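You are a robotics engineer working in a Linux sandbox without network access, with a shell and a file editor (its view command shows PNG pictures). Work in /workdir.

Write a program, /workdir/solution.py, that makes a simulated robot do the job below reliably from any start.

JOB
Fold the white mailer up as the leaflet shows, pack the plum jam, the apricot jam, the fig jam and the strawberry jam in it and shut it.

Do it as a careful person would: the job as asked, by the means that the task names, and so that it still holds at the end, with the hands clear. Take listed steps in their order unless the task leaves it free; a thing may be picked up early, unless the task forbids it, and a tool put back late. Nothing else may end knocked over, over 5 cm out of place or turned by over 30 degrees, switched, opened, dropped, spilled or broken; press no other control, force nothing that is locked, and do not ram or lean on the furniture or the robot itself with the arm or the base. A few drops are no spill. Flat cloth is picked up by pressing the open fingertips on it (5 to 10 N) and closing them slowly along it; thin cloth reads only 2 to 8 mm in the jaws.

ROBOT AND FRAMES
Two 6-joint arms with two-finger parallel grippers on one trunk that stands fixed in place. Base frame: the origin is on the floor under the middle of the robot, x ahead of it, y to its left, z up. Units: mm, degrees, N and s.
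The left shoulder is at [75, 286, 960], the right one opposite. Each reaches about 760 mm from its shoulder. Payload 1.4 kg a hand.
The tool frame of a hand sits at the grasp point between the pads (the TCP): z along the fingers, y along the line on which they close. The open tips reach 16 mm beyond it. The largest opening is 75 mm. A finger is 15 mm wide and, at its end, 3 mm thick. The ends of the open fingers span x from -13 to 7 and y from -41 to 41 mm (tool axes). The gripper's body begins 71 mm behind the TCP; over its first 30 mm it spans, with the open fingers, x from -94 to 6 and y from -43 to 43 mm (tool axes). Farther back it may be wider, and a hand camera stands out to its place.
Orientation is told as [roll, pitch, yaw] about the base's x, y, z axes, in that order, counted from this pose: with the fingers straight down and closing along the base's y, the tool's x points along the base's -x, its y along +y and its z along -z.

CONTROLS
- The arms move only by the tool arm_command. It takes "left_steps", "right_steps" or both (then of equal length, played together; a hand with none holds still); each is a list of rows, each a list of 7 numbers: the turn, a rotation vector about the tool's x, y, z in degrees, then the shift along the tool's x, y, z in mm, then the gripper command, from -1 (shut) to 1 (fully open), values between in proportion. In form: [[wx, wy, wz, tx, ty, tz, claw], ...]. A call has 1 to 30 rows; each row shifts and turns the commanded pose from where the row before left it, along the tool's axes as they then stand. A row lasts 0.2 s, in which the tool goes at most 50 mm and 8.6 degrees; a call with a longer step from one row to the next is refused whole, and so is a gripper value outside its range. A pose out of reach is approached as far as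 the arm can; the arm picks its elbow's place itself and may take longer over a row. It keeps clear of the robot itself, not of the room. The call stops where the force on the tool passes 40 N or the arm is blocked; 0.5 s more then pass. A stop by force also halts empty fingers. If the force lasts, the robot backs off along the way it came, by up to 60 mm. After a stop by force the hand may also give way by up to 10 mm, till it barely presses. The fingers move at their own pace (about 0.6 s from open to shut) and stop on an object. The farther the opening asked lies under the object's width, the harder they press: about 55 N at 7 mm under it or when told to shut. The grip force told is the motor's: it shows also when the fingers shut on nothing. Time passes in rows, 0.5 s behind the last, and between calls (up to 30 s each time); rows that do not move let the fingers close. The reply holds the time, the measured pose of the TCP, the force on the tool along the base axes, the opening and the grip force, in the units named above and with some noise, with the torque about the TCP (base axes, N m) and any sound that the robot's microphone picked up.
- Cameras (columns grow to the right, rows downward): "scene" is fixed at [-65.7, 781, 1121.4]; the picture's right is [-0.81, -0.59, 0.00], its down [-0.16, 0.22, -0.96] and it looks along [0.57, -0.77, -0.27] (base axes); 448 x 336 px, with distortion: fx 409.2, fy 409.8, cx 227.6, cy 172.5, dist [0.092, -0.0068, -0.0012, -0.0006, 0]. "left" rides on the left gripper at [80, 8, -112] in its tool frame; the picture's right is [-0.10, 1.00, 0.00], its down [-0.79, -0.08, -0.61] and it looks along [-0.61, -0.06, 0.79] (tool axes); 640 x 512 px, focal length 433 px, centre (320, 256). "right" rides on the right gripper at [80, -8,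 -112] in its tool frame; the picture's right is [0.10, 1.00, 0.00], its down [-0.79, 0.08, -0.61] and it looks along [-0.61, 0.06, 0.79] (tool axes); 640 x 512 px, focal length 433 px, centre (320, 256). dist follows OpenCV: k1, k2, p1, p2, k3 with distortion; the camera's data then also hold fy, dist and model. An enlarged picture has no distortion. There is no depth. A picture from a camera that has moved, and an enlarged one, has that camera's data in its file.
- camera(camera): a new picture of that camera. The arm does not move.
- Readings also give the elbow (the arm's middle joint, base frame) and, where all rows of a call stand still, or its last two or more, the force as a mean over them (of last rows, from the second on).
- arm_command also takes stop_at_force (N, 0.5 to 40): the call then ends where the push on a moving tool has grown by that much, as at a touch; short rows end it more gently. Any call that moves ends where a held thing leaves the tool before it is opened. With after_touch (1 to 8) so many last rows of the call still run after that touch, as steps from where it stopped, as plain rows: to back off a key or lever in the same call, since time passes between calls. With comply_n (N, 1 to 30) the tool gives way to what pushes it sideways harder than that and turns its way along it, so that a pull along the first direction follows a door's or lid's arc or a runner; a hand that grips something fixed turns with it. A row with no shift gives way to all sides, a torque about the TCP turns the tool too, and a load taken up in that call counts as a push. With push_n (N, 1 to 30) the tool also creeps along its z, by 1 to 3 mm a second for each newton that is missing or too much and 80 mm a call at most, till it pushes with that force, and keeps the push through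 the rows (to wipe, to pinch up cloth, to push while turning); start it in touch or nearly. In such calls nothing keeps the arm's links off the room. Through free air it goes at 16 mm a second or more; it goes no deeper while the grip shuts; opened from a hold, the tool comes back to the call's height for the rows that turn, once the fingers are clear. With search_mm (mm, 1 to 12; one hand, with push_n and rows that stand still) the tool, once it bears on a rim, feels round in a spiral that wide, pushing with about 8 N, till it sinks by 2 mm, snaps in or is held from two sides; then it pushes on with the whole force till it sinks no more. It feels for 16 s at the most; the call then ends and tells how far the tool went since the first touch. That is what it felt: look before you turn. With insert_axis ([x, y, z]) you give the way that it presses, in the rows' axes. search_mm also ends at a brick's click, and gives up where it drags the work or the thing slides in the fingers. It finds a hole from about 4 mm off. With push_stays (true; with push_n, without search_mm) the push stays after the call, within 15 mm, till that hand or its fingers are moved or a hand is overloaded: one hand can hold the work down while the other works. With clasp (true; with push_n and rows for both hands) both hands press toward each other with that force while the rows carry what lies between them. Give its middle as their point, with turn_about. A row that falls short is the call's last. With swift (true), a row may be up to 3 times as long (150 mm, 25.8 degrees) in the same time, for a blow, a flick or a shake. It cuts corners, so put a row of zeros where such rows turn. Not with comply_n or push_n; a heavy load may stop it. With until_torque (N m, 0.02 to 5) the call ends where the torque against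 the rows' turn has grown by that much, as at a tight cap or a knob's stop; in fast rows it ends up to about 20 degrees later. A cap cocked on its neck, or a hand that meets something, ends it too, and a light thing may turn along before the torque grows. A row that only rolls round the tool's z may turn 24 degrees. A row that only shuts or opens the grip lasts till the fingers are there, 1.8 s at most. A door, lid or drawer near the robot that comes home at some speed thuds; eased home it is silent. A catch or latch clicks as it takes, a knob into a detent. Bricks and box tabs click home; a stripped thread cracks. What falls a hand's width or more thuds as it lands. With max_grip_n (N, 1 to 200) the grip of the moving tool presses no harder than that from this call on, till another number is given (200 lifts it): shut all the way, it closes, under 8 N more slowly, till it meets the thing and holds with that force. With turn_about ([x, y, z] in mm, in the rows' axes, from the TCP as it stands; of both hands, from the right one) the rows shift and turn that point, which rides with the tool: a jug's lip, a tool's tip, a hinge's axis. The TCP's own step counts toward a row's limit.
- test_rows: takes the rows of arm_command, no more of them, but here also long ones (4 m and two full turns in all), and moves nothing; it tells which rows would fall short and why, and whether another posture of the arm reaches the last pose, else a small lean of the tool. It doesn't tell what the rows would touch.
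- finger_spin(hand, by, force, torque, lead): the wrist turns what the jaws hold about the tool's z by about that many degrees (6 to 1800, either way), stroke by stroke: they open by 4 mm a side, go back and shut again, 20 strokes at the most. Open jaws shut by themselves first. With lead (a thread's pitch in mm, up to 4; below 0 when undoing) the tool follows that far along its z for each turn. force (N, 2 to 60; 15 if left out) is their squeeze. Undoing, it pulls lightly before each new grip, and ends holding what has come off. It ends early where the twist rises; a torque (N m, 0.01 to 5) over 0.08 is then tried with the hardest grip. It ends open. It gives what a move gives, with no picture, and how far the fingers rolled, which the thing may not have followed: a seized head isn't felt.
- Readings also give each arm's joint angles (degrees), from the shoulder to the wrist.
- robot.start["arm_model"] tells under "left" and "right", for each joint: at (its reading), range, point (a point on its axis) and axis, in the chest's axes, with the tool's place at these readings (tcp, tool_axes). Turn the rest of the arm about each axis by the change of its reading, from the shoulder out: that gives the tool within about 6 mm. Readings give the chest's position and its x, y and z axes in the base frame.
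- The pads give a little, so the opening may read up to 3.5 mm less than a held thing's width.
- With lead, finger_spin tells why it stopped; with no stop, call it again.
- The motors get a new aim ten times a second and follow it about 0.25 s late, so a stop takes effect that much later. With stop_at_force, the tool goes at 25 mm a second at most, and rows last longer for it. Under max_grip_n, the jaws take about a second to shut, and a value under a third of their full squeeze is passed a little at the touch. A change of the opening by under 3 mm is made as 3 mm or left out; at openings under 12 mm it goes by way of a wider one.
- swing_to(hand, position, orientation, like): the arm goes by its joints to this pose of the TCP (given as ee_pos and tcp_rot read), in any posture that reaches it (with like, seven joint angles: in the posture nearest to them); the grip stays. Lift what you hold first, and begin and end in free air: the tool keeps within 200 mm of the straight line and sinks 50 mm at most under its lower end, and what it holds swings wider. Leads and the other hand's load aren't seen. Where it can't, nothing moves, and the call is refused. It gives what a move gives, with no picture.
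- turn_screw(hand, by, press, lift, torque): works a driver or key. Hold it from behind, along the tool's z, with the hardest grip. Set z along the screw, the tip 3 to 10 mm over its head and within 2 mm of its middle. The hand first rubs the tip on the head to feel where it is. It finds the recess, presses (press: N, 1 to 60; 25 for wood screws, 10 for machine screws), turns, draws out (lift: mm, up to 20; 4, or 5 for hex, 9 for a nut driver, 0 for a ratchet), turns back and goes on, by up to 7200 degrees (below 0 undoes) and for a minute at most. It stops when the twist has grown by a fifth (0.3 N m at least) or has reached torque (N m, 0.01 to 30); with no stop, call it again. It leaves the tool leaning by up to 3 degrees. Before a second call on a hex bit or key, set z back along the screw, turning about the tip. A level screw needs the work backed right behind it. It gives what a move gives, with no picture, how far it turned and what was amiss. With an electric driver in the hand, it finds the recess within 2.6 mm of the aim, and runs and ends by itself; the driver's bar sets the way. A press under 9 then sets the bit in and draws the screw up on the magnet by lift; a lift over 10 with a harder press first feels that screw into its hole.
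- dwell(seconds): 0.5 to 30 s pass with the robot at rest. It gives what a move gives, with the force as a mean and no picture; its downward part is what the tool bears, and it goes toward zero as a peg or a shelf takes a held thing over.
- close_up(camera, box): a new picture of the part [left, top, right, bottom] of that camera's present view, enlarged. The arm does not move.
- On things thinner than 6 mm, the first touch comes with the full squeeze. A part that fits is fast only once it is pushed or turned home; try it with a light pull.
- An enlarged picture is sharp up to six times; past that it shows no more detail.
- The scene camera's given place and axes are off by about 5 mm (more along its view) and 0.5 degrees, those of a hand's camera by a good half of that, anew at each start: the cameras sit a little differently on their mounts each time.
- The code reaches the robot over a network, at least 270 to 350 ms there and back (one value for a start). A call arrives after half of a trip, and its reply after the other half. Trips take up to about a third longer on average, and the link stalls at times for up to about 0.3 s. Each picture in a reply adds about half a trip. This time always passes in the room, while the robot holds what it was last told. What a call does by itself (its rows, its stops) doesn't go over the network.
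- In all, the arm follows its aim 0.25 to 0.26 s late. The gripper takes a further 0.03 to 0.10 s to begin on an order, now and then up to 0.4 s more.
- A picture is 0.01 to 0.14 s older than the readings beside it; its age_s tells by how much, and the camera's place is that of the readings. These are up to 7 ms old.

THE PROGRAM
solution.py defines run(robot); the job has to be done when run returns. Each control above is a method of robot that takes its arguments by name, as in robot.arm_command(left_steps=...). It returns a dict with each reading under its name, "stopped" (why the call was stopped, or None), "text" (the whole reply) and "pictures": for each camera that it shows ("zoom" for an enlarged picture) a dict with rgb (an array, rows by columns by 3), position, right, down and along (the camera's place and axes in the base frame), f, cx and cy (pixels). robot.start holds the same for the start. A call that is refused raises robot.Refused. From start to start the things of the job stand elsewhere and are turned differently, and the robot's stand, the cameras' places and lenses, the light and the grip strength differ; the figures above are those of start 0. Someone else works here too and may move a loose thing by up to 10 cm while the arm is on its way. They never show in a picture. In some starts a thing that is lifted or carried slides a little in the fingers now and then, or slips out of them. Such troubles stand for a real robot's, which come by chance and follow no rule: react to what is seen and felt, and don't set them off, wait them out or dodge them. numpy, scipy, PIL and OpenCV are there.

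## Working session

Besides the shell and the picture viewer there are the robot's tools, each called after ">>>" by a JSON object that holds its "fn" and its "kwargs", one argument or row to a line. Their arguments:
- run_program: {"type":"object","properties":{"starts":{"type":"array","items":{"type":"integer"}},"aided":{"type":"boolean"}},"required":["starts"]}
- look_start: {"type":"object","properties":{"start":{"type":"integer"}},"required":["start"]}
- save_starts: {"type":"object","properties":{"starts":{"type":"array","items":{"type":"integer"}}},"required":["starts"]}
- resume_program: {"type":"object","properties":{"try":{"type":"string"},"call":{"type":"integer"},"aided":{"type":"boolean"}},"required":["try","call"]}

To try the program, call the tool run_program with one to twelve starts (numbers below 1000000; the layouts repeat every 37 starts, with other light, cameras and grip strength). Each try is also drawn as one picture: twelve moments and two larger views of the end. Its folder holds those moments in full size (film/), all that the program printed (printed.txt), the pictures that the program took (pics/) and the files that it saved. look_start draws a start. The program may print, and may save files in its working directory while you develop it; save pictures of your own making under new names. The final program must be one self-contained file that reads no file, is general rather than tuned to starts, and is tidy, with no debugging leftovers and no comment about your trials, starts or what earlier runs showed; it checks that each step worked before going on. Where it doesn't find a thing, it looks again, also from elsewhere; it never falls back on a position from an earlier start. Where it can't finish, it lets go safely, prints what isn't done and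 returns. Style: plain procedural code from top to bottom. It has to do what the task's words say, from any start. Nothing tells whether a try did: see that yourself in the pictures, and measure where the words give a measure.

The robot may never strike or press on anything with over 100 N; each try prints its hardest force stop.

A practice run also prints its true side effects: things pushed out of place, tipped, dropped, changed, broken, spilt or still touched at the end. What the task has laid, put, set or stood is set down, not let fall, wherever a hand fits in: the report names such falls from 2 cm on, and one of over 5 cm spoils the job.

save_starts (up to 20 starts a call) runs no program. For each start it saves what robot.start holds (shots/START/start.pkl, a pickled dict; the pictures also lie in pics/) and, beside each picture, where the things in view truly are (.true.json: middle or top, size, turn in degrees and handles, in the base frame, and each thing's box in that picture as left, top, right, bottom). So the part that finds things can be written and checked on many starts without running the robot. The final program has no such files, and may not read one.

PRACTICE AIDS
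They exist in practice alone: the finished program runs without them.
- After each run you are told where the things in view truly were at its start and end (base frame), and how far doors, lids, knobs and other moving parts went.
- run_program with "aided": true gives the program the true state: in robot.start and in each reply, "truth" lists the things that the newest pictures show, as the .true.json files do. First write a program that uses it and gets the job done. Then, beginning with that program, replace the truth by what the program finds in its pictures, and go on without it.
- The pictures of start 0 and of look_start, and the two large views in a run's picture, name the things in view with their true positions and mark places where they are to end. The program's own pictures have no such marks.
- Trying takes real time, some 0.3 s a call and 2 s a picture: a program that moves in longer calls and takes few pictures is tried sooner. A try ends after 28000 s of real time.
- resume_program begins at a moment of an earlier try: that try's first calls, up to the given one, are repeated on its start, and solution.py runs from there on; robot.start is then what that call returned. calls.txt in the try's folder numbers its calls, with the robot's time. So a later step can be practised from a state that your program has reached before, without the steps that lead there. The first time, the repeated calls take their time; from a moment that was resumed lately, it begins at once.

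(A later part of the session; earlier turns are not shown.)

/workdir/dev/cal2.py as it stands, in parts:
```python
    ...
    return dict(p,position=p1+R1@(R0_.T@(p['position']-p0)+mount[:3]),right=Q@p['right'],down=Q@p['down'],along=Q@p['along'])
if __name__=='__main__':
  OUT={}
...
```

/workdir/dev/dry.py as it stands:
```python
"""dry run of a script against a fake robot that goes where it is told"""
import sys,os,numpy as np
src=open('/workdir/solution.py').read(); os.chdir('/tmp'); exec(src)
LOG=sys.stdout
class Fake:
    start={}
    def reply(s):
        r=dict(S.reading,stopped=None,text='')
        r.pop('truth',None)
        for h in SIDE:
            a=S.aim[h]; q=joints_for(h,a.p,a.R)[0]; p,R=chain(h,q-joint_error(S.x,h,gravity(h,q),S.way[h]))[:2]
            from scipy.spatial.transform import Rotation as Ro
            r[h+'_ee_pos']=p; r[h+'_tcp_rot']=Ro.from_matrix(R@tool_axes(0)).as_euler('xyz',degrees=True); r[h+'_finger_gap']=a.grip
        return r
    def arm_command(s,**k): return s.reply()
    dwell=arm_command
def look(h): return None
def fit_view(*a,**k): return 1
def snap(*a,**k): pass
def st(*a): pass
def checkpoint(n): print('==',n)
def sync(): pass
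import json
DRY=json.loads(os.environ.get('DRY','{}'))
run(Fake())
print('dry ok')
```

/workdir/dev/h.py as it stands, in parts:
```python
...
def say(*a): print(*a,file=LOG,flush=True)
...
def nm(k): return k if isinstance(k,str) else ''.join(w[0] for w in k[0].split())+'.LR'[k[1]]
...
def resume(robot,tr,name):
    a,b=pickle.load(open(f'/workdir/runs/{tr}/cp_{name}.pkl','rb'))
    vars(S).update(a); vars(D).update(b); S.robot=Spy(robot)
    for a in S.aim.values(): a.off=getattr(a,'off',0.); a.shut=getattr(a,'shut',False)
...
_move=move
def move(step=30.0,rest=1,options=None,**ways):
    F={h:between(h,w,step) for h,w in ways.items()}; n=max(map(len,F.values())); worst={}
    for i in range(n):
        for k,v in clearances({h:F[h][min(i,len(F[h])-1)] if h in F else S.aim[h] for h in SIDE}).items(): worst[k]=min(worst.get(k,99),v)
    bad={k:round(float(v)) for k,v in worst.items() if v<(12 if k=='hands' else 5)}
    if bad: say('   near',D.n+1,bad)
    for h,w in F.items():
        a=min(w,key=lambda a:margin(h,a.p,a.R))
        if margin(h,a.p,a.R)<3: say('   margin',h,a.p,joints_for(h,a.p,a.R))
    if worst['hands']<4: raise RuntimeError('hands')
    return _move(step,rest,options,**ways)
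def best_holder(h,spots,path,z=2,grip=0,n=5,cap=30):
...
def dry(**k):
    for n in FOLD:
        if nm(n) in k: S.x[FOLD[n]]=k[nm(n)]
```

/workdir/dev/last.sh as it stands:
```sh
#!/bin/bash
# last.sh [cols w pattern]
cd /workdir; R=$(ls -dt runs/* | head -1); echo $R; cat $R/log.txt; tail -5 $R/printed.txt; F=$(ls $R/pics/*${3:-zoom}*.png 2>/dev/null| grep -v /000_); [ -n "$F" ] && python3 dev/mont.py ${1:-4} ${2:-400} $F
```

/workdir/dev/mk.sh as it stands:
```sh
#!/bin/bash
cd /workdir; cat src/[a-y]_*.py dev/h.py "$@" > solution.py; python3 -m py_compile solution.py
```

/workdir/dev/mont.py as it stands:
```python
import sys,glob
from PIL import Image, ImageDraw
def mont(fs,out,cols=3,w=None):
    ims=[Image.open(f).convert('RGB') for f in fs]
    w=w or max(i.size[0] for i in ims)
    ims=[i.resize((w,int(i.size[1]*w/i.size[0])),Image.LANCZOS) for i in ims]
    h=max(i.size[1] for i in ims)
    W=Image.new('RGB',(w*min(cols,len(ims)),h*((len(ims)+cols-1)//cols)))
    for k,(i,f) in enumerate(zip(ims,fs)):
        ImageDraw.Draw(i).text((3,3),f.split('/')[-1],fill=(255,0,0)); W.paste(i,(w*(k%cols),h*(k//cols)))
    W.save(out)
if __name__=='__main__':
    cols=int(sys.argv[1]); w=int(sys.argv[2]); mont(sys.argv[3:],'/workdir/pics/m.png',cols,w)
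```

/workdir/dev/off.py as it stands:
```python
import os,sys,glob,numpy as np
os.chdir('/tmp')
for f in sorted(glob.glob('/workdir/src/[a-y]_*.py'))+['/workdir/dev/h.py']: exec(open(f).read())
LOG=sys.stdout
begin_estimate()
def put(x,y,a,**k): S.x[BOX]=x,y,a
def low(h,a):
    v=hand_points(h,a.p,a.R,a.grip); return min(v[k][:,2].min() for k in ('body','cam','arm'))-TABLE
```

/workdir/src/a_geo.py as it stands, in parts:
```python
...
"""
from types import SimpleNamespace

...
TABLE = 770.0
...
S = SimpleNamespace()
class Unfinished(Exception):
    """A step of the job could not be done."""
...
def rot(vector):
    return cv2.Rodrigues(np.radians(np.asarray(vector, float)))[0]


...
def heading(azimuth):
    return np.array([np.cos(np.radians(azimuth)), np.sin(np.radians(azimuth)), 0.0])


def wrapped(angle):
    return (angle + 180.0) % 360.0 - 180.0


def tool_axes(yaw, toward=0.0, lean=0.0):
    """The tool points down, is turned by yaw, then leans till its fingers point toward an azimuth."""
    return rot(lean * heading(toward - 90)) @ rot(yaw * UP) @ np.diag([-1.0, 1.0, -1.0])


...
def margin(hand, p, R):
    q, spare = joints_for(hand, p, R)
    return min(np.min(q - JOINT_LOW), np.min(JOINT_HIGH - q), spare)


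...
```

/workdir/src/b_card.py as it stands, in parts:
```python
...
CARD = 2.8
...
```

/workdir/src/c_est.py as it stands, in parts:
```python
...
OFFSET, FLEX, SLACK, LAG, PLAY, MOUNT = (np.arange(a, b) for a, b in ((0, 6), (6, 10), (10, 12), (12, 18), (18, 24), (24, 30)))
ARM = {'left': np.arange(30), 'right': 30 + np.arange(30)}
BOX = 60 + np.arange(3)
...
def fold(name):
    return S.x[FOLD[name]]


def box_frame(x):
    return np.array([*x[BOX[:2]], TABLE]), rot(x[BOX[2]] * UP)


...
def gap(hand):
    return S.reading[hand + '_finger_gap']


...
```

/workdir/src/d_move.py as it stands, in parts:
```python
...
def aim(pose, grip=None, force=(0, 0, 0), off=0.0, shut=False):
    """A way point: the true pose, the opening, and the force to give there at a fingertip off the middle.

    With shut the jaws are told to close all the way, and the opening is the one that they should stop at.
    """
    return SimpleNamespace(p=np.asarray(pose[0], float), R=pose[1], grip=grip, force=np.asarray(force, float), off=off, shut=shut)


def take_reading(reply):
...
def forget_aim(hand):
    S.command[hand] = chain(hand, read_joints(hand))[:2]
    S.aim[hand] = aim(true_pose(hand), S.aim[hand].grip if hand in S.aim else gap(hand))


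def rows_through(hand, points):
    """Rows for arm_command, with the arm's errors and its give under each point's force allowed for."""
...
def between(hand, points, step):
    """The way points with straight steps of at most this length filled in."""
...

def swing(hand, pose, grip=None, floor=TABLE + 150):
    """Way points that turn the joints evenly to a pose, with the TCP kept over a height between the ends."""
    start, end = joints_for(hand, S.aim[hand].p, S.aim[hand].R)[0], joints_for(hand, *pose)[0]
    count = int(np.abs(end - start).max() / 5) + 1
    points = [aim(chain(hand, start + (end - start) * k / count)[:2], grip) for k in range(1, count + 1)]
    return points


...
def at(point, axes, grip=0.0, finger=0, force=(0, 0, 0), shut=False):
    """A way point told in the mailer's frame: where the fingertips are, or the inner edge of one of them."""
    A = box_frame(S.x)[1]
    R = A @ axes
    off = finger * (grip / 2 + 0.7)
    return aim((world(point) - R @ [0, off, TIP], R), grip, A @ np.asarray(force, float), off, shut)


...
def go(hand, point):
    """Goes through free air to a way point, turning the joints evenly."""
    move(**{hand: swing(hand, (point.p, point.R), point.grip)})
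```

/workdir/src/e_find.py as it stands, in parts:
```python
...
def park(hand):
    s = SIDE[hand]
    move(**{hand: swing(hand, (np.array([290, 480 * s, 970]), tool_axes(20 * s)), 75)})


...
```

View /workdir/pics/lay.png

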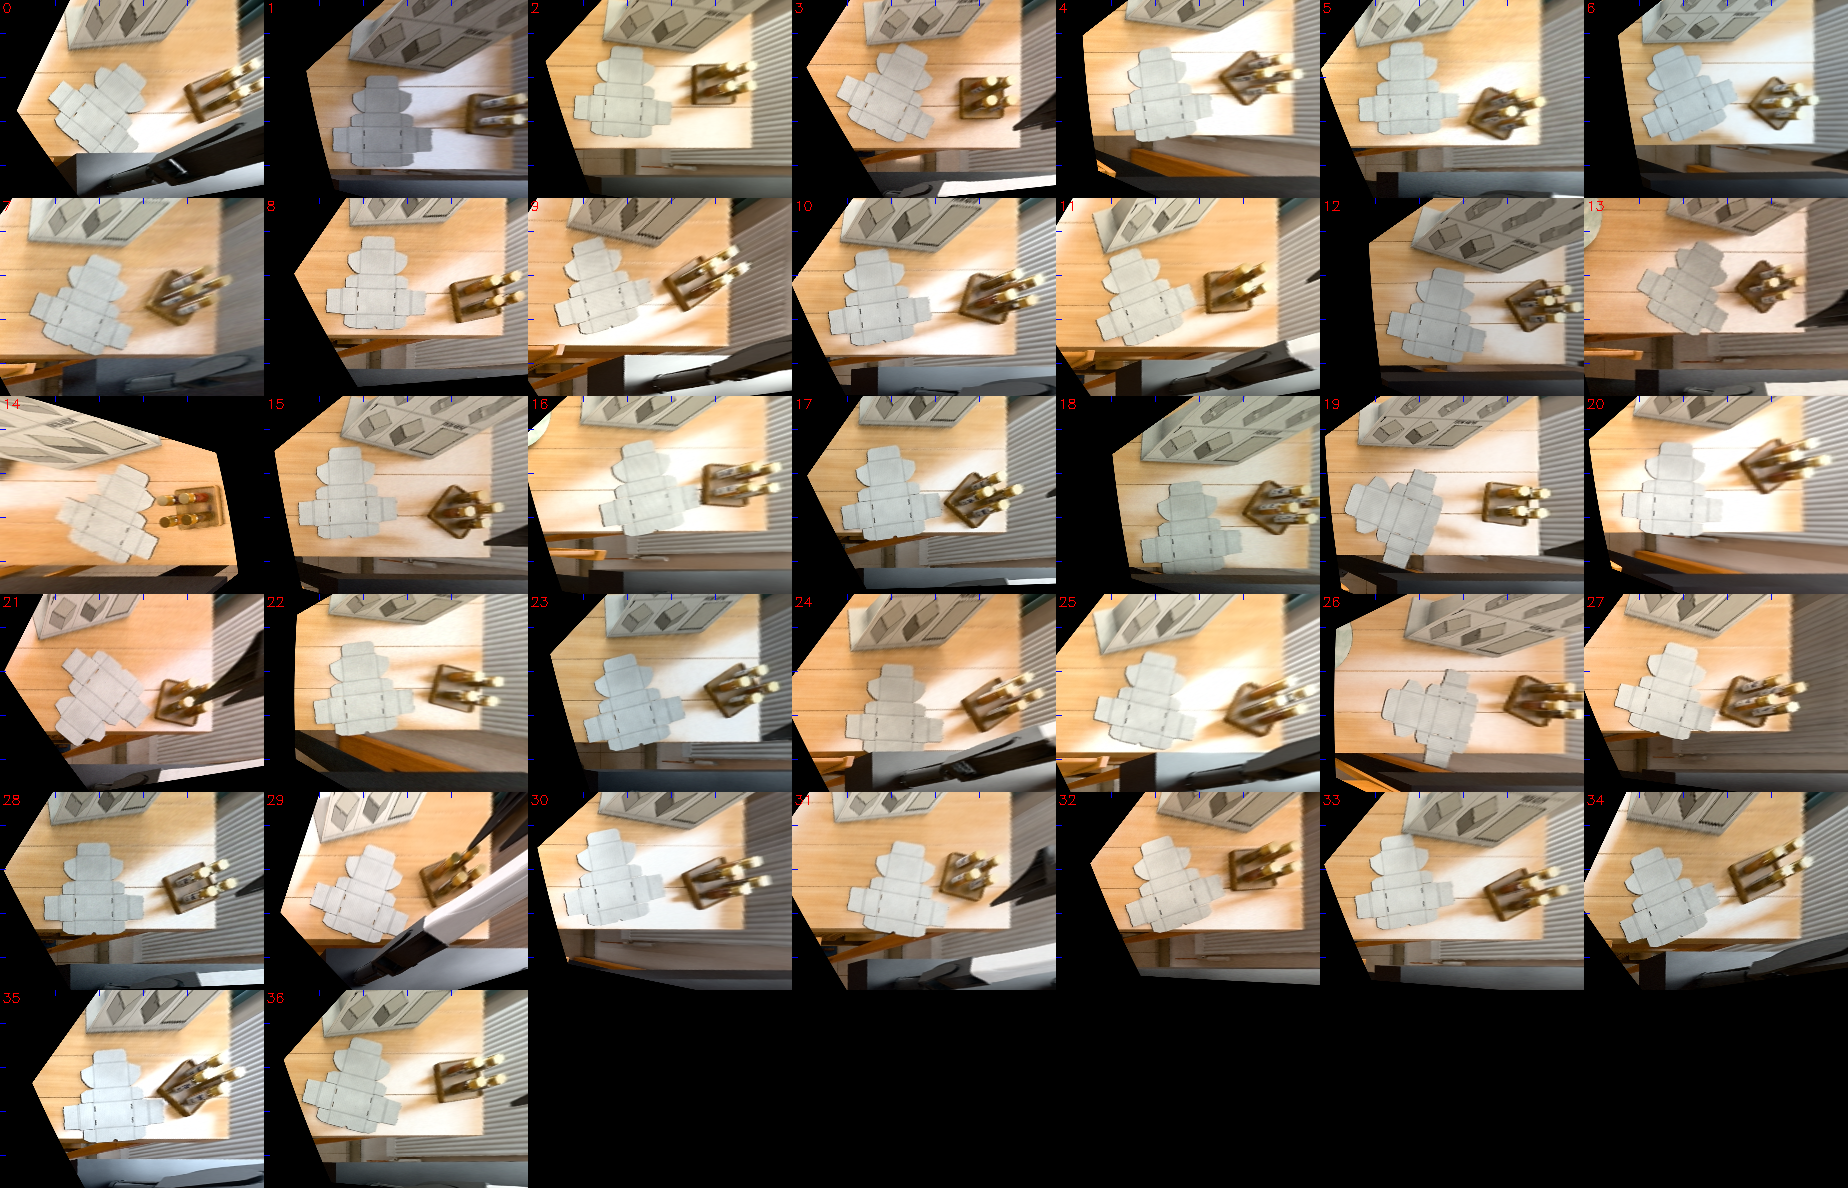

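```bash
cd /workdir; cat > dev/bf.py <<'E'
exec(open('/workdir/dev/off.py').read())
def pax(out,flip,sl,t): return rot(t*heading(out-90))@rot(sl*heading(out))@tool_axes(out+90*flip)
def best(c,out,T=58,states=None,hand='left'):
    w=heading(out); res=[]
    for flip in (1,-1):
        outer=1 if heading(out+90*flip+90)@w>0 else -1
        for sl in range(-45,46,5):
            m=99;cl=99
            for t,g,s in states or ((-2,75,8),(T/2,55,8),(T,50,8),(-2,75,27),(T,16,27)):
                a=at(np.array([*c,2.8])-s*w,pax(out,flip,sl,t),g,-outer)
                m=min(m,margin(hand,a.p,a.R))
            if m<0: res.append((m-20,flip,sl,m,0)); continue
            cl=low(hand,a)
            res.append((min(m,12)-abs(sl)/8+min(cl,8)/2,flip,sl,m,cl))
    r=max(res); return f'{r[1]:+d}/{r[2]:3d} m{r[3]:3.0f} c{r[4]:3.0f}'
if __name__=='__main__':
  for x in (300,340,380):
    for y in (150,280):
        for az in (0,20,40,60):
            put(x,y,az)
            print(x,y,az,'| wL',best((186,76.7),90),'| wR',best((186,-76.7),-90),'| tuck',best((231,0),0),'| front',best((-57.5,0),180))
E
python3 dev/bf.py
```

```text
300 150 0 | wL -1/-20 m 21 c  6 | wR +1/ 10 m 30 c  7 | tuck +1/  0 m 11 c  6 | front +1/ 40 m  8 c  0
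300 150 20 | wL -1/-25 m 11 c  5 | wR +1/  5 m 21 c  6 | tuck -1/  0 m 13 c  6 | front +1/ 20 m 15 c  6
300 150 40 | wL -1/-35 m 11 c  2 | wR +1/  0 m 23 c  6 | tuck -1/  0 m 29 c  6 | front +1/  0 m 14 c  6
300 150 60 | wL -1/-45 m  7 c -2 | wR +1/  0 m 30 c  6 | tuck -1/  0 m 31 c  6 | front +1/  0 m 33 c  6
300 280 0 | wL -1/ -5 m 24 c  6 | wR +1/  0 m 21 c  6 | tuck +1/  0 m 19 c  6 | front -1/ 10 m  0 c -1
300 280 20 | wL -1/-10 m 15 c  7 | wR +1/  0 m 24 c  6 | tuck +1/  0 m 21 c  6 | front -1/  0 m  3 c  6
300 280 40 | wL -1/-20 m 19 c  6 | wR +1/  0 m 25 c  6 | tuck -1/  0 m 25 c  6 | front +1/ 15 m 12 c  6
300 280 60 | wL -1/-25 m 14 c  5 | wR +1/  0 m 30 c  6 | tuck -1/  0 m 33 c  6 | front +1/  0 m 15 c  6
340 150 0 | wL -1/-25 m 27 c  5 | wR +1/ 15 m 16 c  6 | tuck -1/-45 m-10 c  0 | front +1/ 45 m  1 c -2
340 150 20 | wL -1/-30 m 16 c  4 | wR +1/ 15 m 18 c  6 | tuck -1/-20 m 14 c  6 | front +1/ 30 m 14 c  4
340 150 40 | wL -1/-40 m 12 c  0 | wR +1/ 10 m 21 c  7 | tuck -1/  0 m 16 c  6 | front +1/ 10 m 16 c  7
340 150 60 | wL -1/-45 m  0 c -2 | wR +1/  0 m 24 c  6 | tuck -1/  0 m 31 c  6 | front +1/  0 m 26 c  6
340 280 0 | wL -1/-10 m 29 c  7 | wR +1/  5 m 25 c  6 | tuck +1/  5 m-19 c  0 | front -1/ 45 m -3 c  0
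340 280 20 | wL -1/-15 m 17 c  6 | wR +1/  5 m 13 c  6 | tuck -1/-35 m  9 c  2 | front +1/ 35 m  0 c  2
340 280 40 | wL -1/-25 m 20 c  5 | wR +1/  5 m 17 c  6 | tuck -1/ -5 m 12 c  6 | front +1/ 25 m 11 c  5
340 280 60 | wL -1/-35 m 18 c  2 | wR +1/  0 m 20 c  6 | tuck -1/  0 m 25 c  6 | front +1/  5 m 12 c  6
380 150 0 | wL -1/-30 m 26 c  4 | wR +1/ 25 m 21 c  5 | tuck -1/-45 m-51 c  0 | front -1/ 40 m -1 c  0
380 150 20 | wL -1/-35 m 23 c  2 | wR +1/ 25 m 15 c  5 | tuck -1/-45 m 14 c -2 | front +1/ 40 m 15 c  0
380 150 40 | wL -1/-45 m 15 c -2 | wR +1/ 25 m 22 c  5 | tuck -1/-15 m 18 c  6 | front +1/ 15 m 13 c  6
380 150 60 | wL +1/-45 m  4 c-34 | wR +1/ 10 m 16 c  7 | tuck -1/  0 m 24 c  6 | front +1/  0 m 17 c  6
380 280 0 | wL -1/-15 m 27 c  6 | wR +1/ 15 m 30 c  6 | tuck +1/  5 m-58 c  0 | front -1/ 45 m-11 c  0
380 280 20 | wL -1/-20 m 14 c  6 | wR +1/ 15 m 14 c  6 | tuck -1/-45 m-26 c  0 | front -1/ 35 m  1 c-24
380 280 40 | wL -1/-30 m 22 c  4 | wR +1/ 15 m 13 c  6 | tuck -1/-30 m 16 c  4 | front +1/ 35 m 12 c  2
380 280 60 | wL -1/-40 m 17 c  0 | wR +1/ 10 m 12 c  7 | tuck -1/ -5 m 16 c  6 | front +1/ 15 m 16 c  6
```

```bash
cd /workdir; cp dev/s.py dev/s_old.py; cat > dev/s.py <<'E'
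def sin(a): return np.sin(np.radians(a))
def cos(a): return np.cos(np.radians(a))
def go_on(ok):
    if not ok: raise Unfinished('stopped')
def easiest(hand, options, path):
    """Of (cost, option) pairs the one whose way points the arm reaches best."""
    def score(pair):
        return min(min(margin(hand, p.p, p.R) for p in path(pair[1])), 14) - pair[0]
    return max(options, key=score)[1]
def rise(hand, height=90):
    a=S.aim[hand]
    move(**{hand:[aim((a.p+[0,0,max(0,TABLE+height-a.p[2])],a.R),a.grip)]})
def drag(target, spot=(20,0), hand='left'):
    start=S.x[BOX].copy(); delta=np.array(target)-start; delta[2]=wrapped(delta[2])
    def path(option,z=CARD,force=10):
        out=[]
        for share in np.linspace(0,1,int(abs(delta[2])/8)+2):
            S.x[BOX]=start+delta*share
            out.append(at([*spot,z],rot(option[1]*heading(option[0]+90))@tool_axes(option[0]),70,0,[0,0,-force]))
        S.x[BOX]=start
        return out
    option=easiest(hand,[(abs(sl)/4,(yaw,sl)) for yaw in range(-180,180,20) for sl in (0,-15,15)],path); say('drag',option)
    go(hand,path(option,80,0)[0])
    move(15,**{hand:[path(option,15,0)[0],path(option,0,0)[0],path(option)[0]]})
    move(12,2,**{hand:path(option)}); S.x[BOX]=start+delta; st('dragged',hand)
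    move(15,**{hand:[at([*spot,z],box_frame(S.x)[1].T@S.aim[hand].R,70) for z in (4,80)]}); sync()
FLAPS={('wing',1):((186,76.7),90,51.8),('wing',-1):((186,-76.7),-90,51.8),'tuck':((231,0),0,56),'front':((-57.5,35),180,62.5),
       ('inner',1):((0,151.3),90,64.7),('inner',-1):((0,-151.3),-90,64.7)}
def jaws(name,tilt,hand='left'):
    crease,out,depth=FLAPS[name]; w=heading(out)
    def point(option,inside,t,grip,z=0,press=0,shut=False,share=1):
        flip,slant=option; c=np.array([*crease,CARD+z+4*abs(sin(slant))])
        if name=='tuck': c[1]=-44*flip
        a=at(c-inside*w,rot(t*heading(out-90))@rot(slant*w)@tool_axes(out+90*flip),grip,flip,[0,0,-press],shut); a.off*=share
        return a
    option=easiest(hand,[(abs(sl)/6,(f,sl)) for f in (1,-1) for sl in range(-35,36,5)],lambda o:[point(o,8,-2,75),point(o,8,-2,75,60),point(o,8,tilt,50),point(o,27,tilt,16)])
    say(nm(name),'option',option)
    return lambda *a,**k: point(option,*a,**k)
def lift_flat(name,tilt,hand='left'):
    R=FLAPS[name][2]; J=jaws(name,tilt)
    for n,(bias,press) in enumerate(((-2,18),(-3.5,18),(-1,18),(-5,20),(-2,24),(-3,14))):
        def P(g,z=0,f=0,shut=False,share=.4): return J(g/2-R/2+2.5,bias,g,z-1.4,f,shut,share)
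        if n==0: go(hand,P(75,70))
        go_on(move(12,**{hand:[P(75,15),P(75,-2),P(75,0,press),P(75,0,press),P(R+4,0,press)]})); st('down',hand)
        go_on(move(12,4,dict(max_grip_n=9),**{hand:[P(R+4,0,press,True,.7)]})); g=gap(hand); s=g/2-R/2+2.5
        Q=lambda a,f=press: J(s,bias+a,np.hypot(g-R+1+(R-1)*cos(a),(R-1)*sin(a)),0,f,True)
        go_on(move(10,**{hand:[Q(a) for a in (0,.7,1.5,2.5,4,6,9,13)]})); say('  try',bias,press,g,gap(hand)); st('13',hand)
        ok=gap(hand)>g-7 and gap(hand)>R-7 and S.reading[hand+'_finger_force']>3; a=13
        if ok:
            g=gap(hand)
            go_on(move(10,2,dict(max_grip_n=12),**{hand:[Q(a,20) for a in np.linspace(16,tilt-bias,8)]})); st('top',hand); a=tilt-bias
            ok=gap(hand)>Q(a).grip-8
        go_on(move(10,1,dict(max_grip_n=200),**{hand:[J(s,bias+a,min(gap(hand)+12,75),2),J(s,bias+a,75,8),J(s-4,a/2,75,30),J(s-4,0,75,50)]})); sync(); st('off')
        if ok: return
    raise Unfinished('no lift')
def fold_over(name,tilt,hand='left',press=26):
    R=FLAPS[name][2]; J=jaws(name,tilt); a0=fold(name)
    s=69-R*cos(a0); h=R*sin(a0)
    go(hand,J(s,-1,75,h+25))
    go_on(move(12,**{hand:[J(s,-1,75,15),J(s,-1,75,-2),J(s,1,75,0,18),J(s,1,69,0,18)]})); st('down',hand)
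    go_on(move(12,3,dict(max_grip_n=10),**{hand:[J(s,1,69,0,18,True)]})); st('shut',hand)
    s1=gap(hand)-R*cos(a0); path=[]
    for a in np.arange(a0+2,170,4):
        d=np.array([s1+R*cos(a),R*sin(a)]); g=np.sqrt(d@d-h*h); t=np.degrees(np.arctan2(d[1],d[0])-np.arctan2(h,g))
        if t>tilt: break
        path.append(J(s,t,g,0,20,True))
    go_on(move(10,1,**{hand:path})); st(f'tilted {a:.0f} {g:.0f}',hand)
    g=gap(hand)
    go_on(move(10,1,dict(max_grip_n=200),**{hand:[J(s,tilt,g-3,0,press)]})); st('press',hand)
    for G in np.array_split(np.arange(g-6,8,-3.2),3):
        go_on(move(10,1,**{hand:[J(s,tilt,g,0,press) for g in G]})); st(f'close {G[-1]:.0f}',hand)
    snap(120,(186,0,40))
    go_on(move(10,1,**{hand:[J(s,tilt,30,0,10),J(s,tilt-15,60,0,4),J(s,20,75,4),J(s,0,75,70)]})); sync(); st('off')
E
cat > dev/e8.py <<'E'
def run(robot):
    resume(robot,'014_start35','cal'); sync()
    try:
        park('right')
        drag((360,200,25)); checkpoint('d')
        for s in (1,-1):
            lift_flat(('wing',s),54); dry(**{nm(('wing',s)):25}); fold_over(('wing',s),54); dry(**{nm(('wing',s)):88})
        checkpoint('w')
        drag((360,200,48))
        lift_flat('tuck',54); dry(tuck=25); fold_over('tuck',54); checkpoint('t')
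    except Unfinished as e: say('UNFINISHED',e)
E
sed -i 's/def sync(): pass/def sync(): pass\nD.dry=True/' dev/dry.py
sed -i "s/r\[h+'_finger_gap'\]=a.grip/r[h+'_finger_gap']=a.grip; r[h+'_finger_force']=8/" dev/dry.py
dev/mk.sh dev/s.py dev/e8.py; python3 dev/dry.py
```

```text
drag (-120, 0)
== d
wL option (-1, -25)
  try -2 18 55.8 55.683211050647024
wL option (-1, -25)
wR option (1, 20)
  try -2 18 55.8 55.683211050647024
wR option (1, 20)
   near 69 {'l body-wL': 2}
   near 70 {'l body-wL': -1}
   near 71 {'l body-wL': 0}
== w
drag (-140, 0)
tuck option (-1, 0)
  try -2 18 60.0 59.882414243514596
tuck option (-1, 0)
== t
dry ok
```

>>> {"fn": "resume_program", "kwargs": {
  "try": "014_start35",
  "call": 34,
  "aided": true
}}

```text
start 35: the program ran to its end; ended at 150 s after 19 calls; force stops 0; side effects: jam box lid is still touched; jam box left dust is still touched; picture: runs/032_start35/film.png
truly, at the start (base frame, mm): white mailer middle [388.0, 149.0, 771.0], turned -86.0 degrees; plum jam middle [497.0, -108.0, 799.0], turned -120.0 degrees; white mailer inside top [392.0, 149.0, 773.0], turned -86.0 degrees; apricot jam middle [443.0, -167.0, 799.0], turned -144.0 degrees; fig jam middle [502.0, -221.0, 799.0], turned -120.0 degrees; strawberry jam middle [556.0, -162.0, 799.0], turned -144.0 degrees; white mailer front wall middle [300.0, 142.0, 771.0], turned to 0.0 degrees (shut 90.0, open 0.0); white mailer right front ear middle [309.0, 32.0, 771.0], turned to -0.0 degrees (shut 90.0, open 0.0); white mailer right inner wall middle [402.0, -40.0, 771.0], turned to 0.0 degrees (shut 90.0, open 0.0); white mailer right wall top middle [400.0, -6.0, 771.0], turned to 0.0 degrees (shut 90.0, open 0.0); white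 mailer right outer wall middle [397.0, 29.0, 771.0], turned to -0.0 degrees (shut 90.0, open 0.0); jam tray middle [499.0, -164.0, 776.0], turned -132.0 degrees; white mailer left front ear middle [293.0, 252.0, 771.0], turned to -0.0 degrees (shut 90.0, open 0.0); white mailer left outer wall middle [379.0, 268.0, 771.0], turned to -0.0 degrees (shut 90.0, open 0.0); white mailer back wall middle [477.0, 155.0, 771.0], turned to -0.0 degrees (shut 90.0, open 0.0); white mailer right back ear middle [484.0, 45.0, 771.0], turned to 0.0 degrees (shut 90.0, open 0.0)
truly, at the end (base frame, mm): white mailer middle [376.0, 168.0, 772.0], turned -85.0 degrees; plum jam middle [497.0, -108.0, 799.0], turned -120.0 degrees; white mailer inside top [380.0, 169.0, 773.0], turned -85.0 degrees; apricot jam middle [443.0, -167.0, 799.0], turned -144.0 degrees; fig jam middle [502.0, -221.0, 799.0], turned -120.0 degrees; strawberry jam middle [556.0, -162.0, 799.0], turned -144.0 degrees; white mailer left lid wing middle [546.0, 247.0, 790.0], turned to 127.5 degrees (shut 90.0, open 0.0); white mailer lid middle [551.0, 184.0, 771.0], turned to 0.2 degrees (shut 90.0, open 0.0); white mailer tuck flap middle [635.0, 192.0, 772.0], turned to 0.3 degrees (shut 90.0, open 0.0); white mailer back wall middle [464.0, 176.0, 772.0], turned to -0.2 degrees (shut 90.0, open 0.0); white mailer left back ear middle [453.0, 286.0, 772.0], turned to 0.3 degrees (shut 90.0, open 0.0); white mailer right lid wing middle [561.0, 85.0, 772.0], turned to 0.1 degrees (shut 90.0, open 0.0); white mailer right back ear middle [473.0, 66.0, 772.0], turned to 0.0 degrees (shut 90.0, open 0.0); white mailer left outer wall middle [365.0, 288.0, 772.0], turned to 0.1 degrees (shut 90.0, open 0.0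); white mailer left wall top middle [362.0, 323.0, 772.0], turned to 0.0 degrees (shut 90.0, open 0.0); white mailer left inner wall middle [358.0, 357.0, 772.0], turned to -0.0 degrees (shut 90.0, open 0.0)
truly, parts that move: white mailer front wall turns from 90 (shut) to 0 (open) degrees: 0 at the start, 0 to 0.1 on the way, 0.1 at the end; white mailer right front ear turns from 90 (shut) to 0 (open) degrees: -0 at the start, -0 to -0 on the way, 0 at the end; white mailer right inner wall turns from 90 (shut) to 0 (open) degrees: 0 at the start, 0 to 0 on the way, 0 at the end; white mailer right wall top turns from 90 (shut) to 0 (open) degrees: 0 at the start, 0 to 0 on the way, -0 at the end; white mailer right outer wall turns from 90 (shut) to 0 (open) degrees: -0 at the start, -0 to 0.2 on the way, 0 at the end; white mailer left front ear turns from 90 (shut) to 0 (open) degrees: -0 at the start, -0 to -0 on the way, 0 at the end; white mailer left outer wall turns from 90 (shut) to 0 (open) degrees: -0 at the start, -0 to 0.3 on the way, 0.1 at the end; white mailer back wall turns from 90 (shut) to 0 (open) degrees: -0 at the start, -0.3 to -0 on the way, -0.2 at the end
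```

```bash
cd /workdir; dev/last.sh 3 500 | cut -c1-170
```

```text
runs/032_start35
drag (-120, 0)
40 dragged l [ 25.6 -21.5   1.6] e [  5.6 -21.5  -1.2] F [ 1.2 -6.3 14.3] g 69.4 0  B[378. 164.   4.]
== checkpoint d call 41
wL option (-1, -25)
43 down l [179.3 102.5  -3.1] e [-6.7  1.7 -5.2] F [-2.2  0.5 21.2] g 57.4 7  B[374. 169.   4.]
  try -2 18 57.4 56.8
45 13 l [179.4 101.9   3.4] e [-6.6  1.7 -6.6] F [-0.8  0.9 21.5] g 56.8 6 wL=15 B[374. 169.   4.]
46 top l [182.1  89.5  20.2] e [-3.9  1.7 -6.9] F [-0.3  1.5 17.1] g 49.8 8 wL=58 B[374. 169.   4.]
47 off wL=26 B[374. 168.   4.]
wL option (-1, -25)
49 down l [178.3  92.2  -1.8] e [-7.7  2.3 -6.9] F [-0.5  2.  22.3] g 68.6 0 wL=28 B[374. 169.   4.]
50 shut l [178.8  92.3  -1.5] e [-7.2  2.5 -6.6] F [-0.   1.2 20.7] g 67.5 9 wL=28 B[374. 169.   4.]
51 tilted 103 46 l [181.5  74.2  18. ] e [-4.5  4.3 -5.8] F [ 0.3  1.5 17.4] g 42.8 7 wL=97 B[374. 169.   4.]
52 press l [181.8  67.8  14. ] e [-4.2  1.  -7.2] F [-1.6 -3.9 24.7] g 38.9 5 wL=112 B[374. 168.   4.]
   !! 53 stopped in row 4 (left hand): the held thing left the tool; the commanded pose is now the measured one
UNFINISHED stopped
```

```bash
cd /workdir; python3 - <<'E'
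import re
p='src/d_move.py'; s=open(p).read()
a=s.index('def move('); b=s.index('def swing(')
s=s[:a]+'''def move(step=30.0, rest=1, options=None, carrying=False, **ways):
    """Takes one hand or both through their way points; tells whether the move ran to its end.

    Card that comes out of the jaws is no reason to stop unless something is being carried.
    """
    filled = {hand: between(hand, points, step) for hand, points in ways.items()}
    for hand, points in filled.items():
        if min(margin(hand, point.p, point.R) for point in points) < -1:
            raise Unfinished(f'the {hand} arm cannot reach where it has to go')
    count = max(map(len, filled.values())) + rest
    filled = {hand: points + points[-1:] * (count - len(points)) for hand, points in filled.items()}
    done = 0
    while done < count:
        rows = {hand + '_steps': rows_through(hand, points[done:done + 26]) for hand, points in filled.items()}
        length = max(map(len, rows.values()))
        for own in rows.values():
            own += [[0.0] * 6 + own[-1][6:]] * (length - len(own))
        reply = S.robot.arm_command(**rows, **(options or {}))
        take_reading(reply)
        if not reply['stopped'] and 'out of reach' not in reply['text']:
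            done += 26
            continue
        for hand in ways:
            forget_aim(hand)
        row = re.search(r'stopped in row (\\d+).*left the tool', reply['text'])
        if carrying or not row:
            return False
        done += max(int(row[1]) - 1, 1)
    return True


'''+s[b:]
open(p,'w').write(s)
p='src/a_geo.py'; s=open(p).read(); s=s.replace('from types import','import re\nfrom types import'); open(p,'w').write(s)
p='dev/h.py'; s=open(p).read()
s=s.replace("def move(step=30.0,rest=1,options=None,**ways):","def move(step=30.0,rest=1,options=None,carrying=False,**ways):").replace("return _move(step,rest,options,**ways)","return _move(step,rest,options,carrying,**ways)")
open(p,'w').write(s)
p='dev/s.py'; s=open(p).read()
a=s.index('def drag('); b=s.index('FLAPS=')
s=s[:a]+s[b:]+'''
def drag(name,target,hand='left'):
    """by a standing flap"""
    crease,out,R=FLAPS[name]; w=heading(out)
    start=S.x[BOX].copy(); delta=np.array(target)-start; delta[2]=wrapped(delta[2])
    def path(option,z=0,grip=2,shut=True):
        pts=[]
        for share in np.linspace(0,1,int(abs(delta[2])/8)+2):
            S.x[BOX]=start+delta*share
            pts.append(at([*crease,22+z],rot(option[1]*w)@tool_axes(out+90*option[0]),grip,shut=shut))
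        S.x[BOX]=start
        return pts
    option=easiest(hand,[(abs(sl)/6,(f,sl)) for f in (1,-1) for sl in range(-35,36,5)],lambda o:path(o)+path(o,70)); say('drag',option)
    go(hand,path(option,70,50,False)[0])
    go_on(move(15,**{hand:[path(option,0,50,False)[0]]}))
    go_on(move(15,5,dict(max_grip_n=30),**{hand:[path(option)[0]]})); st('grip',hand)
    go_on(move(12,2,**{hand:path(option,2)})); st('dragged',hand)
    move(15,1,dict(max_grip_n=200),**{hand:[path(option,0,2,False)[-1],path(option,0,40,False)[-1],path(option,0,40,False)[-1],path(option,70,50,False)[-1]]}); S.x[BOX]=start+delta; sync(); st('off')
'''
open(p,'w').write(s)
E
cat > dev/e8.py <<'E'
def run(robot):
    resume(robot,'014_start35','cal'); sync()
    try:
        park('right')
        for s in (1,-1):
            lift_flat(('wing',s),54); dry(**{nm(('wing',s)):25}); fold_over(('wing',s),54); dry(**{nm(('wing',s)):88})
        checkpoint('w')
        drag(('wing',1),(360,200,48))
        lift_flat('tuck',54); dry(tuck=25); fold_over('tuck',54); checkpoint('t')
    except Unfinished as e: say('UNFINISHED',e)
E
dev/mk.sh dev/s.py dev/e8.py; python3 dev/dry.py
```

```text
wL option (-1, -30)
  try -2 18 55.8 55.683211050647024
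wL option (-1, -30)
wR option (1, 30)
  try -2 18 55.8 55.683211050647024
wR option (1, 30)
   near 63 {'l body-wL': 2}
   near 64 {'l body-wL': -1}
   near 65 {'l body-wL': -1}
   near 66 {'l body-wL': -1}
== w
drag (-1, -15)
tuck option (-1, 0)
  try -2 18 60.0 59.882414243514596
tuck option (-1, 0)
== t
dry ok
```

>>> {"fn": "resume_program", "kwargs": {
  "try": "014_start35",
  "call": 34,
  "aided": true
}}

```text
start 35: the program ran to its end; ended at 237 s after 46 calls; force stops 1, the hardest at 40 N; side effects: dining table is still touched; picture: runs/033_start35/film.png
truly, at the start (base frame, mm): white mailer middle [388.0, 149.0, 771.0], turned -86.0 degrees; plum jam middle [497.0, -108.0, 799.0], turned -120.0 degrees; white mailer inside top [392.0, 149.0, 773.0], turned -86.0 degrees; apricot jam middle [443.0, -167.0, 799.0], turned -144.0 degrees; fig jam middle [502.0, -221.0, 799.0], turned -120.0 degrees; strawberry jam middle [556.0, -162.0, 799.0], turned -144.0 degrees; white mailer front wall middle [300.0, 142.0, 771.0], turned to 0.0 degrees (shut 90.0, open 0.0); white mailer right front ear middle [309.0, 32.0, 771.0], turned to -0.0 degrees (shut 90.0, open 0.0); white mailer right inner wall middle [402.0, -40.0, 771.0], turned to 0.0 degrees (shut 90.0, open 0.0); white mailer right wall top middle [400.0, -6.0, 771.0], turned to 0.0 degrees (shut 90.0, open 0.0); white mailer right outer wall middle [397.0, 29.0, 771.0], turned to -0.0 degrees (shut 90.0, open 0.0); jam tray middle [499.0, -164.0, 776.0], turned -132.0 degrees; white mailer left front ear middle [293.0, 252.0, 771.0], turned to -0.0 degrees (shut 90.0, open 0.0); white mailer left outer wall middle [379.0, 268.0, 771.0], turned to -0.0 degrees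 (shut 90.0, open 0.0); white mailer back wall middle [477.0, 155.0, 771.0], turned to -0.0 degrees (shut 90.0, open 0.0); white mailer right back ear middle [484.0, 45.0, 771.0], turned to 0.0 degrees (shut 90.0, open 0.0)
truly, at the end (base frame, mm): white mailer middle [349.0, 191.0, 772.0], turned -43.0 degrees; plum jam middle [497.0, -108.0, 799.0], turned -120.0 degrees; white mailer inside top [352.0, 194.0, 773.0], turned -43.0 degrees; apricot jam middle [443.0, -167.0, 799.0], turned -144.0 degrees; fig jam middle [502.0, -221.0, 799.0], turned -120.0 degrees; strawberry jam middle [556.0, -162.0, 799.0], turned -144.0 degrees; white mailer tuck flap middle [526.0, 382.0, 772.0], turned to 0.9 degrees (shut 90.0, open 0.0); white mailer left lid wing middle [410.0, 376.0, 794.0], turned to 80.0 degrees (shut 90.0, open 0.0); white mailer lid middle [469.0, 321.0, 772.0], turned to -0.0 degrees (shut 90.0, open 0.0); white mailer right lid wing middle [530.0, 265.0, 794.0], turned to 75.6 degrees (shut 90.0, open 0.0); white mailer back wall middle [410.0, 257.0, 772.0], turned to -0.0 degrees (shut 90.0, open 0.0); white mailer left back ear middle [328.0, 331.0, 772.0], turned to 1.0 degrees (shut 90.0, open 0.0); white mailer right back ear middle [490.0, 181.0, 772.0], turned to 0.4 degrees (shut 90.0, open 0.0); white mailer left outer wall middle [261.0, 273.0, 772.0], turned to 0.1 degrees (shut 90.0, open 0.0); white mailer left wall top middle [236.0, 296.0, 772.0], turned to 0.3 degrees (shut 90.0, open 0.0); white mailer left inner wall middle [211.0, 320.0, 772.0], turned to 0.3 degrees (shut 90.0, open 0.0)
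truly, parts that move: white mailer front wall turns from 90 (shut) to 0 (open) degrees: 0 at the start, 0 to 0 on the way, 0 at the end; white mailer right front ear turns from 90 (shut) to 0 (open) degrees: -0 at the start, -0 to -0 on the way, -0 at the end; white mailer right inner wall turns from 90 (shut) to 0 (open) degrees: 0 at the start, 0 to 1.7 on the way, 1.7 at the end; white mailer right wall top turns from 90 (shut) to 0 (open) degrees: 0 at the start, 0 to 2 on the way, 2 at the end; white mailer right outer wall turns from 90 (shut) to 0 (open) degrees: -0 at the start, -0 to 4.2 on the way, 4.2 at the end; white mailer left front ear turns from 90 (shut) to 0 (open) degrees: -0 at the start, -0 to -0 on the way, -0 at the end; white mailer left outer wall turns from 90 (shut) to 0 (open) degrees: -0 at the start, -0.1 to 0.2 on the way, 0.1 at the end; white mailer back wall turns from 90 (shut) to 0 (open) degrees: -0 at the start, -0.3 to 0.1 on the way, -0 at the end
```

```bash
cd /workdir; dev/last.sh 3 500 | cut -c1-170
```

```text
runs/033_start35
wL option (-1, -30)
38 down l [178.7 102.9  -4. ] e [-7.3  2.2 -6.4] F [-4.4  0.3 25.2] g 58.0 10  B[388. 148.   4.]
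  try -2 18 58.0 57.4
40 13 l [179.4 101.3   3.4] e [-6.6  1.1 -7.1] F [-3.6  0.9 23.5] g 57.4 8 wL=15 B[388. 149.   4.]
41 top l [182.8  89.8  20.2] e [-3.2  2.2 -7.3] F [ 0.8 -0.1 19.8] g 49.6 12 wL=59 B[389. 149.   4.]
42 off wL=25 B[388. 150.   4.]
wL option (-1, -30)
44 down l [177.8  92.9  -1.9] e [-8.2  3.1 -7.3] F [-3.7  2.9 22.1] g 69.2 2 wL=27 B[388. 150.   4.]
45 shut l [178.3  93.2  -1.8] e [-7.7  3.4 -7.2] F [-2.3  1.7 22.9] g 68.0 10 wL=27 B[389. 150.   4.]
46 tilted 103 46 l [182.5  74.2  17.3] e [-3.5  4.1 -6.8] F [ 0.8 -0.9 17.5] g 40.3 6 wL=101 B[389. 150.   4.]
47 press l [180.3  70.4  10.8] e [-5.7  4.3 -9.7] F [ 1.6 -1.6 24.4] g 35.8 0 wL=114 B[389. 149.   4.]
48 close 28 l [181.7  67.1   8. ] e [-4.3  3.9 -8.7] F [-0.2  0.1 24.6] g 26.9 0 wL=124 B[389. 149.   4.]
49 close 18 l [181.6  64.3   4.2] e [-4.4  3.9 -8.6] F [-0.4  1.  23.9] g 17.6 0 wL=134 B[389. 149.   4.]
50 close 9 l [181.8  62.3   0.6] e [-4.2  4.7 -8.3] F [-0.4 -0.2 24.2] g 9.0 0 wL=144 B[389. 149.   4.]
52 off wL=80 B[389. 149.   4.]
wR option (1, 30)
54 down l [179.2 -99.8  -4.4] e [-6.8  1.  -6.8] F [-2.6  0.  23.2] g 56.8 6 wL=80 B[390. 147.   4.]
  try -2 18 56.8 54.9
56 13 l [ 178.8 -100.4    2.1] e [-7.2 -0.2 -8.2] F [-4.8  0.5 24.8] g 54.9 10 wL=80 wR=15 B[390. 147.   4.]
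57 top l [177.8 -88.3  16.6] e [ -8.2  -0.5 -10.3] F [-0.9  0.3 19.9] g 49.6 10 wL=80 wR=58 B[390. 147.   4.]
58 off tR=2 oR=4 wL=80 wR=25 B[396. 140.   5.]
wR option (1, 35)
60 down l [178.7 -88.6  -3.2] e [-7.3  1.2 -8.9] F [-2.4 -2.9 24.2] g 68.6 0 tR=2 oR=4 wL=80 wR=25 B[397. 140.   5.]
61 shut l [179.6 -88.6  -2.2] e [-6.4  1.3 -7.9] F [-3.2 -0.8 21.7] g 67.2 8 tR=2 oR=4 wL=80 wR=26 B[397. 140.   5.]
62 tilted 103 46 l [176.8 -71.7  15.1] e [-9.2 -1.9 -9.4] F [ 1.8 -3.5 17.1] g 45.4 8 tR=2 oR=4 wL=80 wR=84 B[395. 145.   6.]
   !! 63 stopped in row 4 (left hand): the held thing left the tool; the commanded pose is now the measured one
64 press l [172.5 -67.7   4.8] e [-13.5  -0.1 -18. ] F [ 0.  -2.6 23.6] g 40.6 0 tR=2 oR=4 wL=80 wR=98 B[394. 146.   6.]
65 close 30 l [172.1 -63.8  -1. ] e [-13.9   0.  -18.7] F [ 1.1 -3.2 25.6] g 28.0 0 tR=2 oR=4 wL=80 wR=114 B[394. 146.   6.]
   near 66 {'l body-wL': 4}
66 close 20 l [172.  -61.3  -4.4] e [-14.   -0.3 -18.2] F [ 0.3 -2.2 26.2] g 18.5 0 tR=2 oR=4 wL=80 wR=125 B[394. 146.   6.]
   near 67 {'l body-wL': 0}
67 close 11 l [172.2 -58.   -8.2] e [-13.8   0.2 -18.1] F [-0.6 -3.2 24.4] g 8.4 0 tR=2 oR=4 wL=80 wR=136 B[394. 146.   6.]
   near 69 {'l body-wL': 2}
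69 off iR=2 tR=2 oR=4 wL=80 wR=76 B[402. 138.   7.]
== checkpoint w call 69
drag (-1, -15)
72 grip l [179.9  80.8  13.3] e [-6.1  4.1 -8.7] F [-4.1  1.   0.7] g 2.2 31 iR=2? tR=2? oR=4? wL=91 wR=76 B[404. 140.   8.]
73 dragged l [ 46.9 239.1  21.4] e [-10.7   0.2  -2.6] F [ 1.4  0.6 -1.4] g 2.2 31 iR=2? tR=2? oR=4? wL=91 wR=76 B[354. 197.  47.] tilt2 z776.0
74 off iR=2? tR=2? oR=4? wL=80 wR=76 B[354. 197.  47.]
tuck option (-1, 0)
76 down l [257.4  56.5  -3.3] e [ 0.3 12.5 -3.6] F [-0.4 -1.9 23.7] g 59.6 1 iR=2? tR=2? oR=4? wL=80 wR=76 B[354. 198.  47.]
  try -2 18 54.9 28.6
78 13 l [246.8  57.5   0.4] e [-9.9 13.5 -7.8] F [-1.2 -0.2 19.5] g 28.6 0 iR=2? tR=2? oR=4? wL=80 wR=76 B[354. 198.  47.]
79 off iR=2? tR=2? oR=4? wL=80 wR=76 B[351. 193.  47.]
   !! 80 stopped in row 16 (left hand): the force on the tool passed its limit at 40 N (the readings are from after the stop); the commanded pose is now the measured one
UNFINISHED stopped
```

```bash
cd /workdir; sed -n '76,81p' runs/033_start35/calls.txt | cut -c1-700; python3 - <<'E'
import pickle,numpy as np
np.set_printoptions(precision=2,suppress=True,linewidth=200)
exec(open('/workdir/dev/off.py').read())
a,b=pickle.load(open('/workdir/runs/014_start35/cp_cal.pkl','rb'))
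np.set_printoptions(precision=2)
for h in ('left','right'):
    x=a['x'][ARM[h]]; sd=np.sqrt(np.diag(a['P']))[ARM[h]]
    print(h,'off',x[OFFSET],'flex',x[FLEX],sd[FLEX],'slack',x[SLACK],'lag',x[LAG],'mount',x[MOUNT])
E
```

```text
76 224.2 s arm_command
77 226.1 s arm_command
78 228.8 s arm_command
79 232.9 s arm_command
80 237.2 s arm_command
left off [-0.03 -0.18  0.5  -1.06  2.09 -2.5 ] flex [-0.01  0.13  0.07  0.01] [0.07 0.24 0.52 0.58] slack [0.15 0.05] lag [-0.12  0.   -0.02  0.    0.02 -0.  ] mount [-2.05 -0.24  1.5  -0.13 -0.47  0.08]
right off [ 0.2   1.16 -0.68 -0.1  -0.34  1.15] flex [ 0.05 -0.09  0.09 -0.06] [0.11 0.22 0.52 0.59] slack [-0.   -0.17] lag [-0.04 -0.01  0.03  0.01  0.04  0.02] mount [-3.5  -0.21  8.34 -0.08  0.12 -0.36]
```

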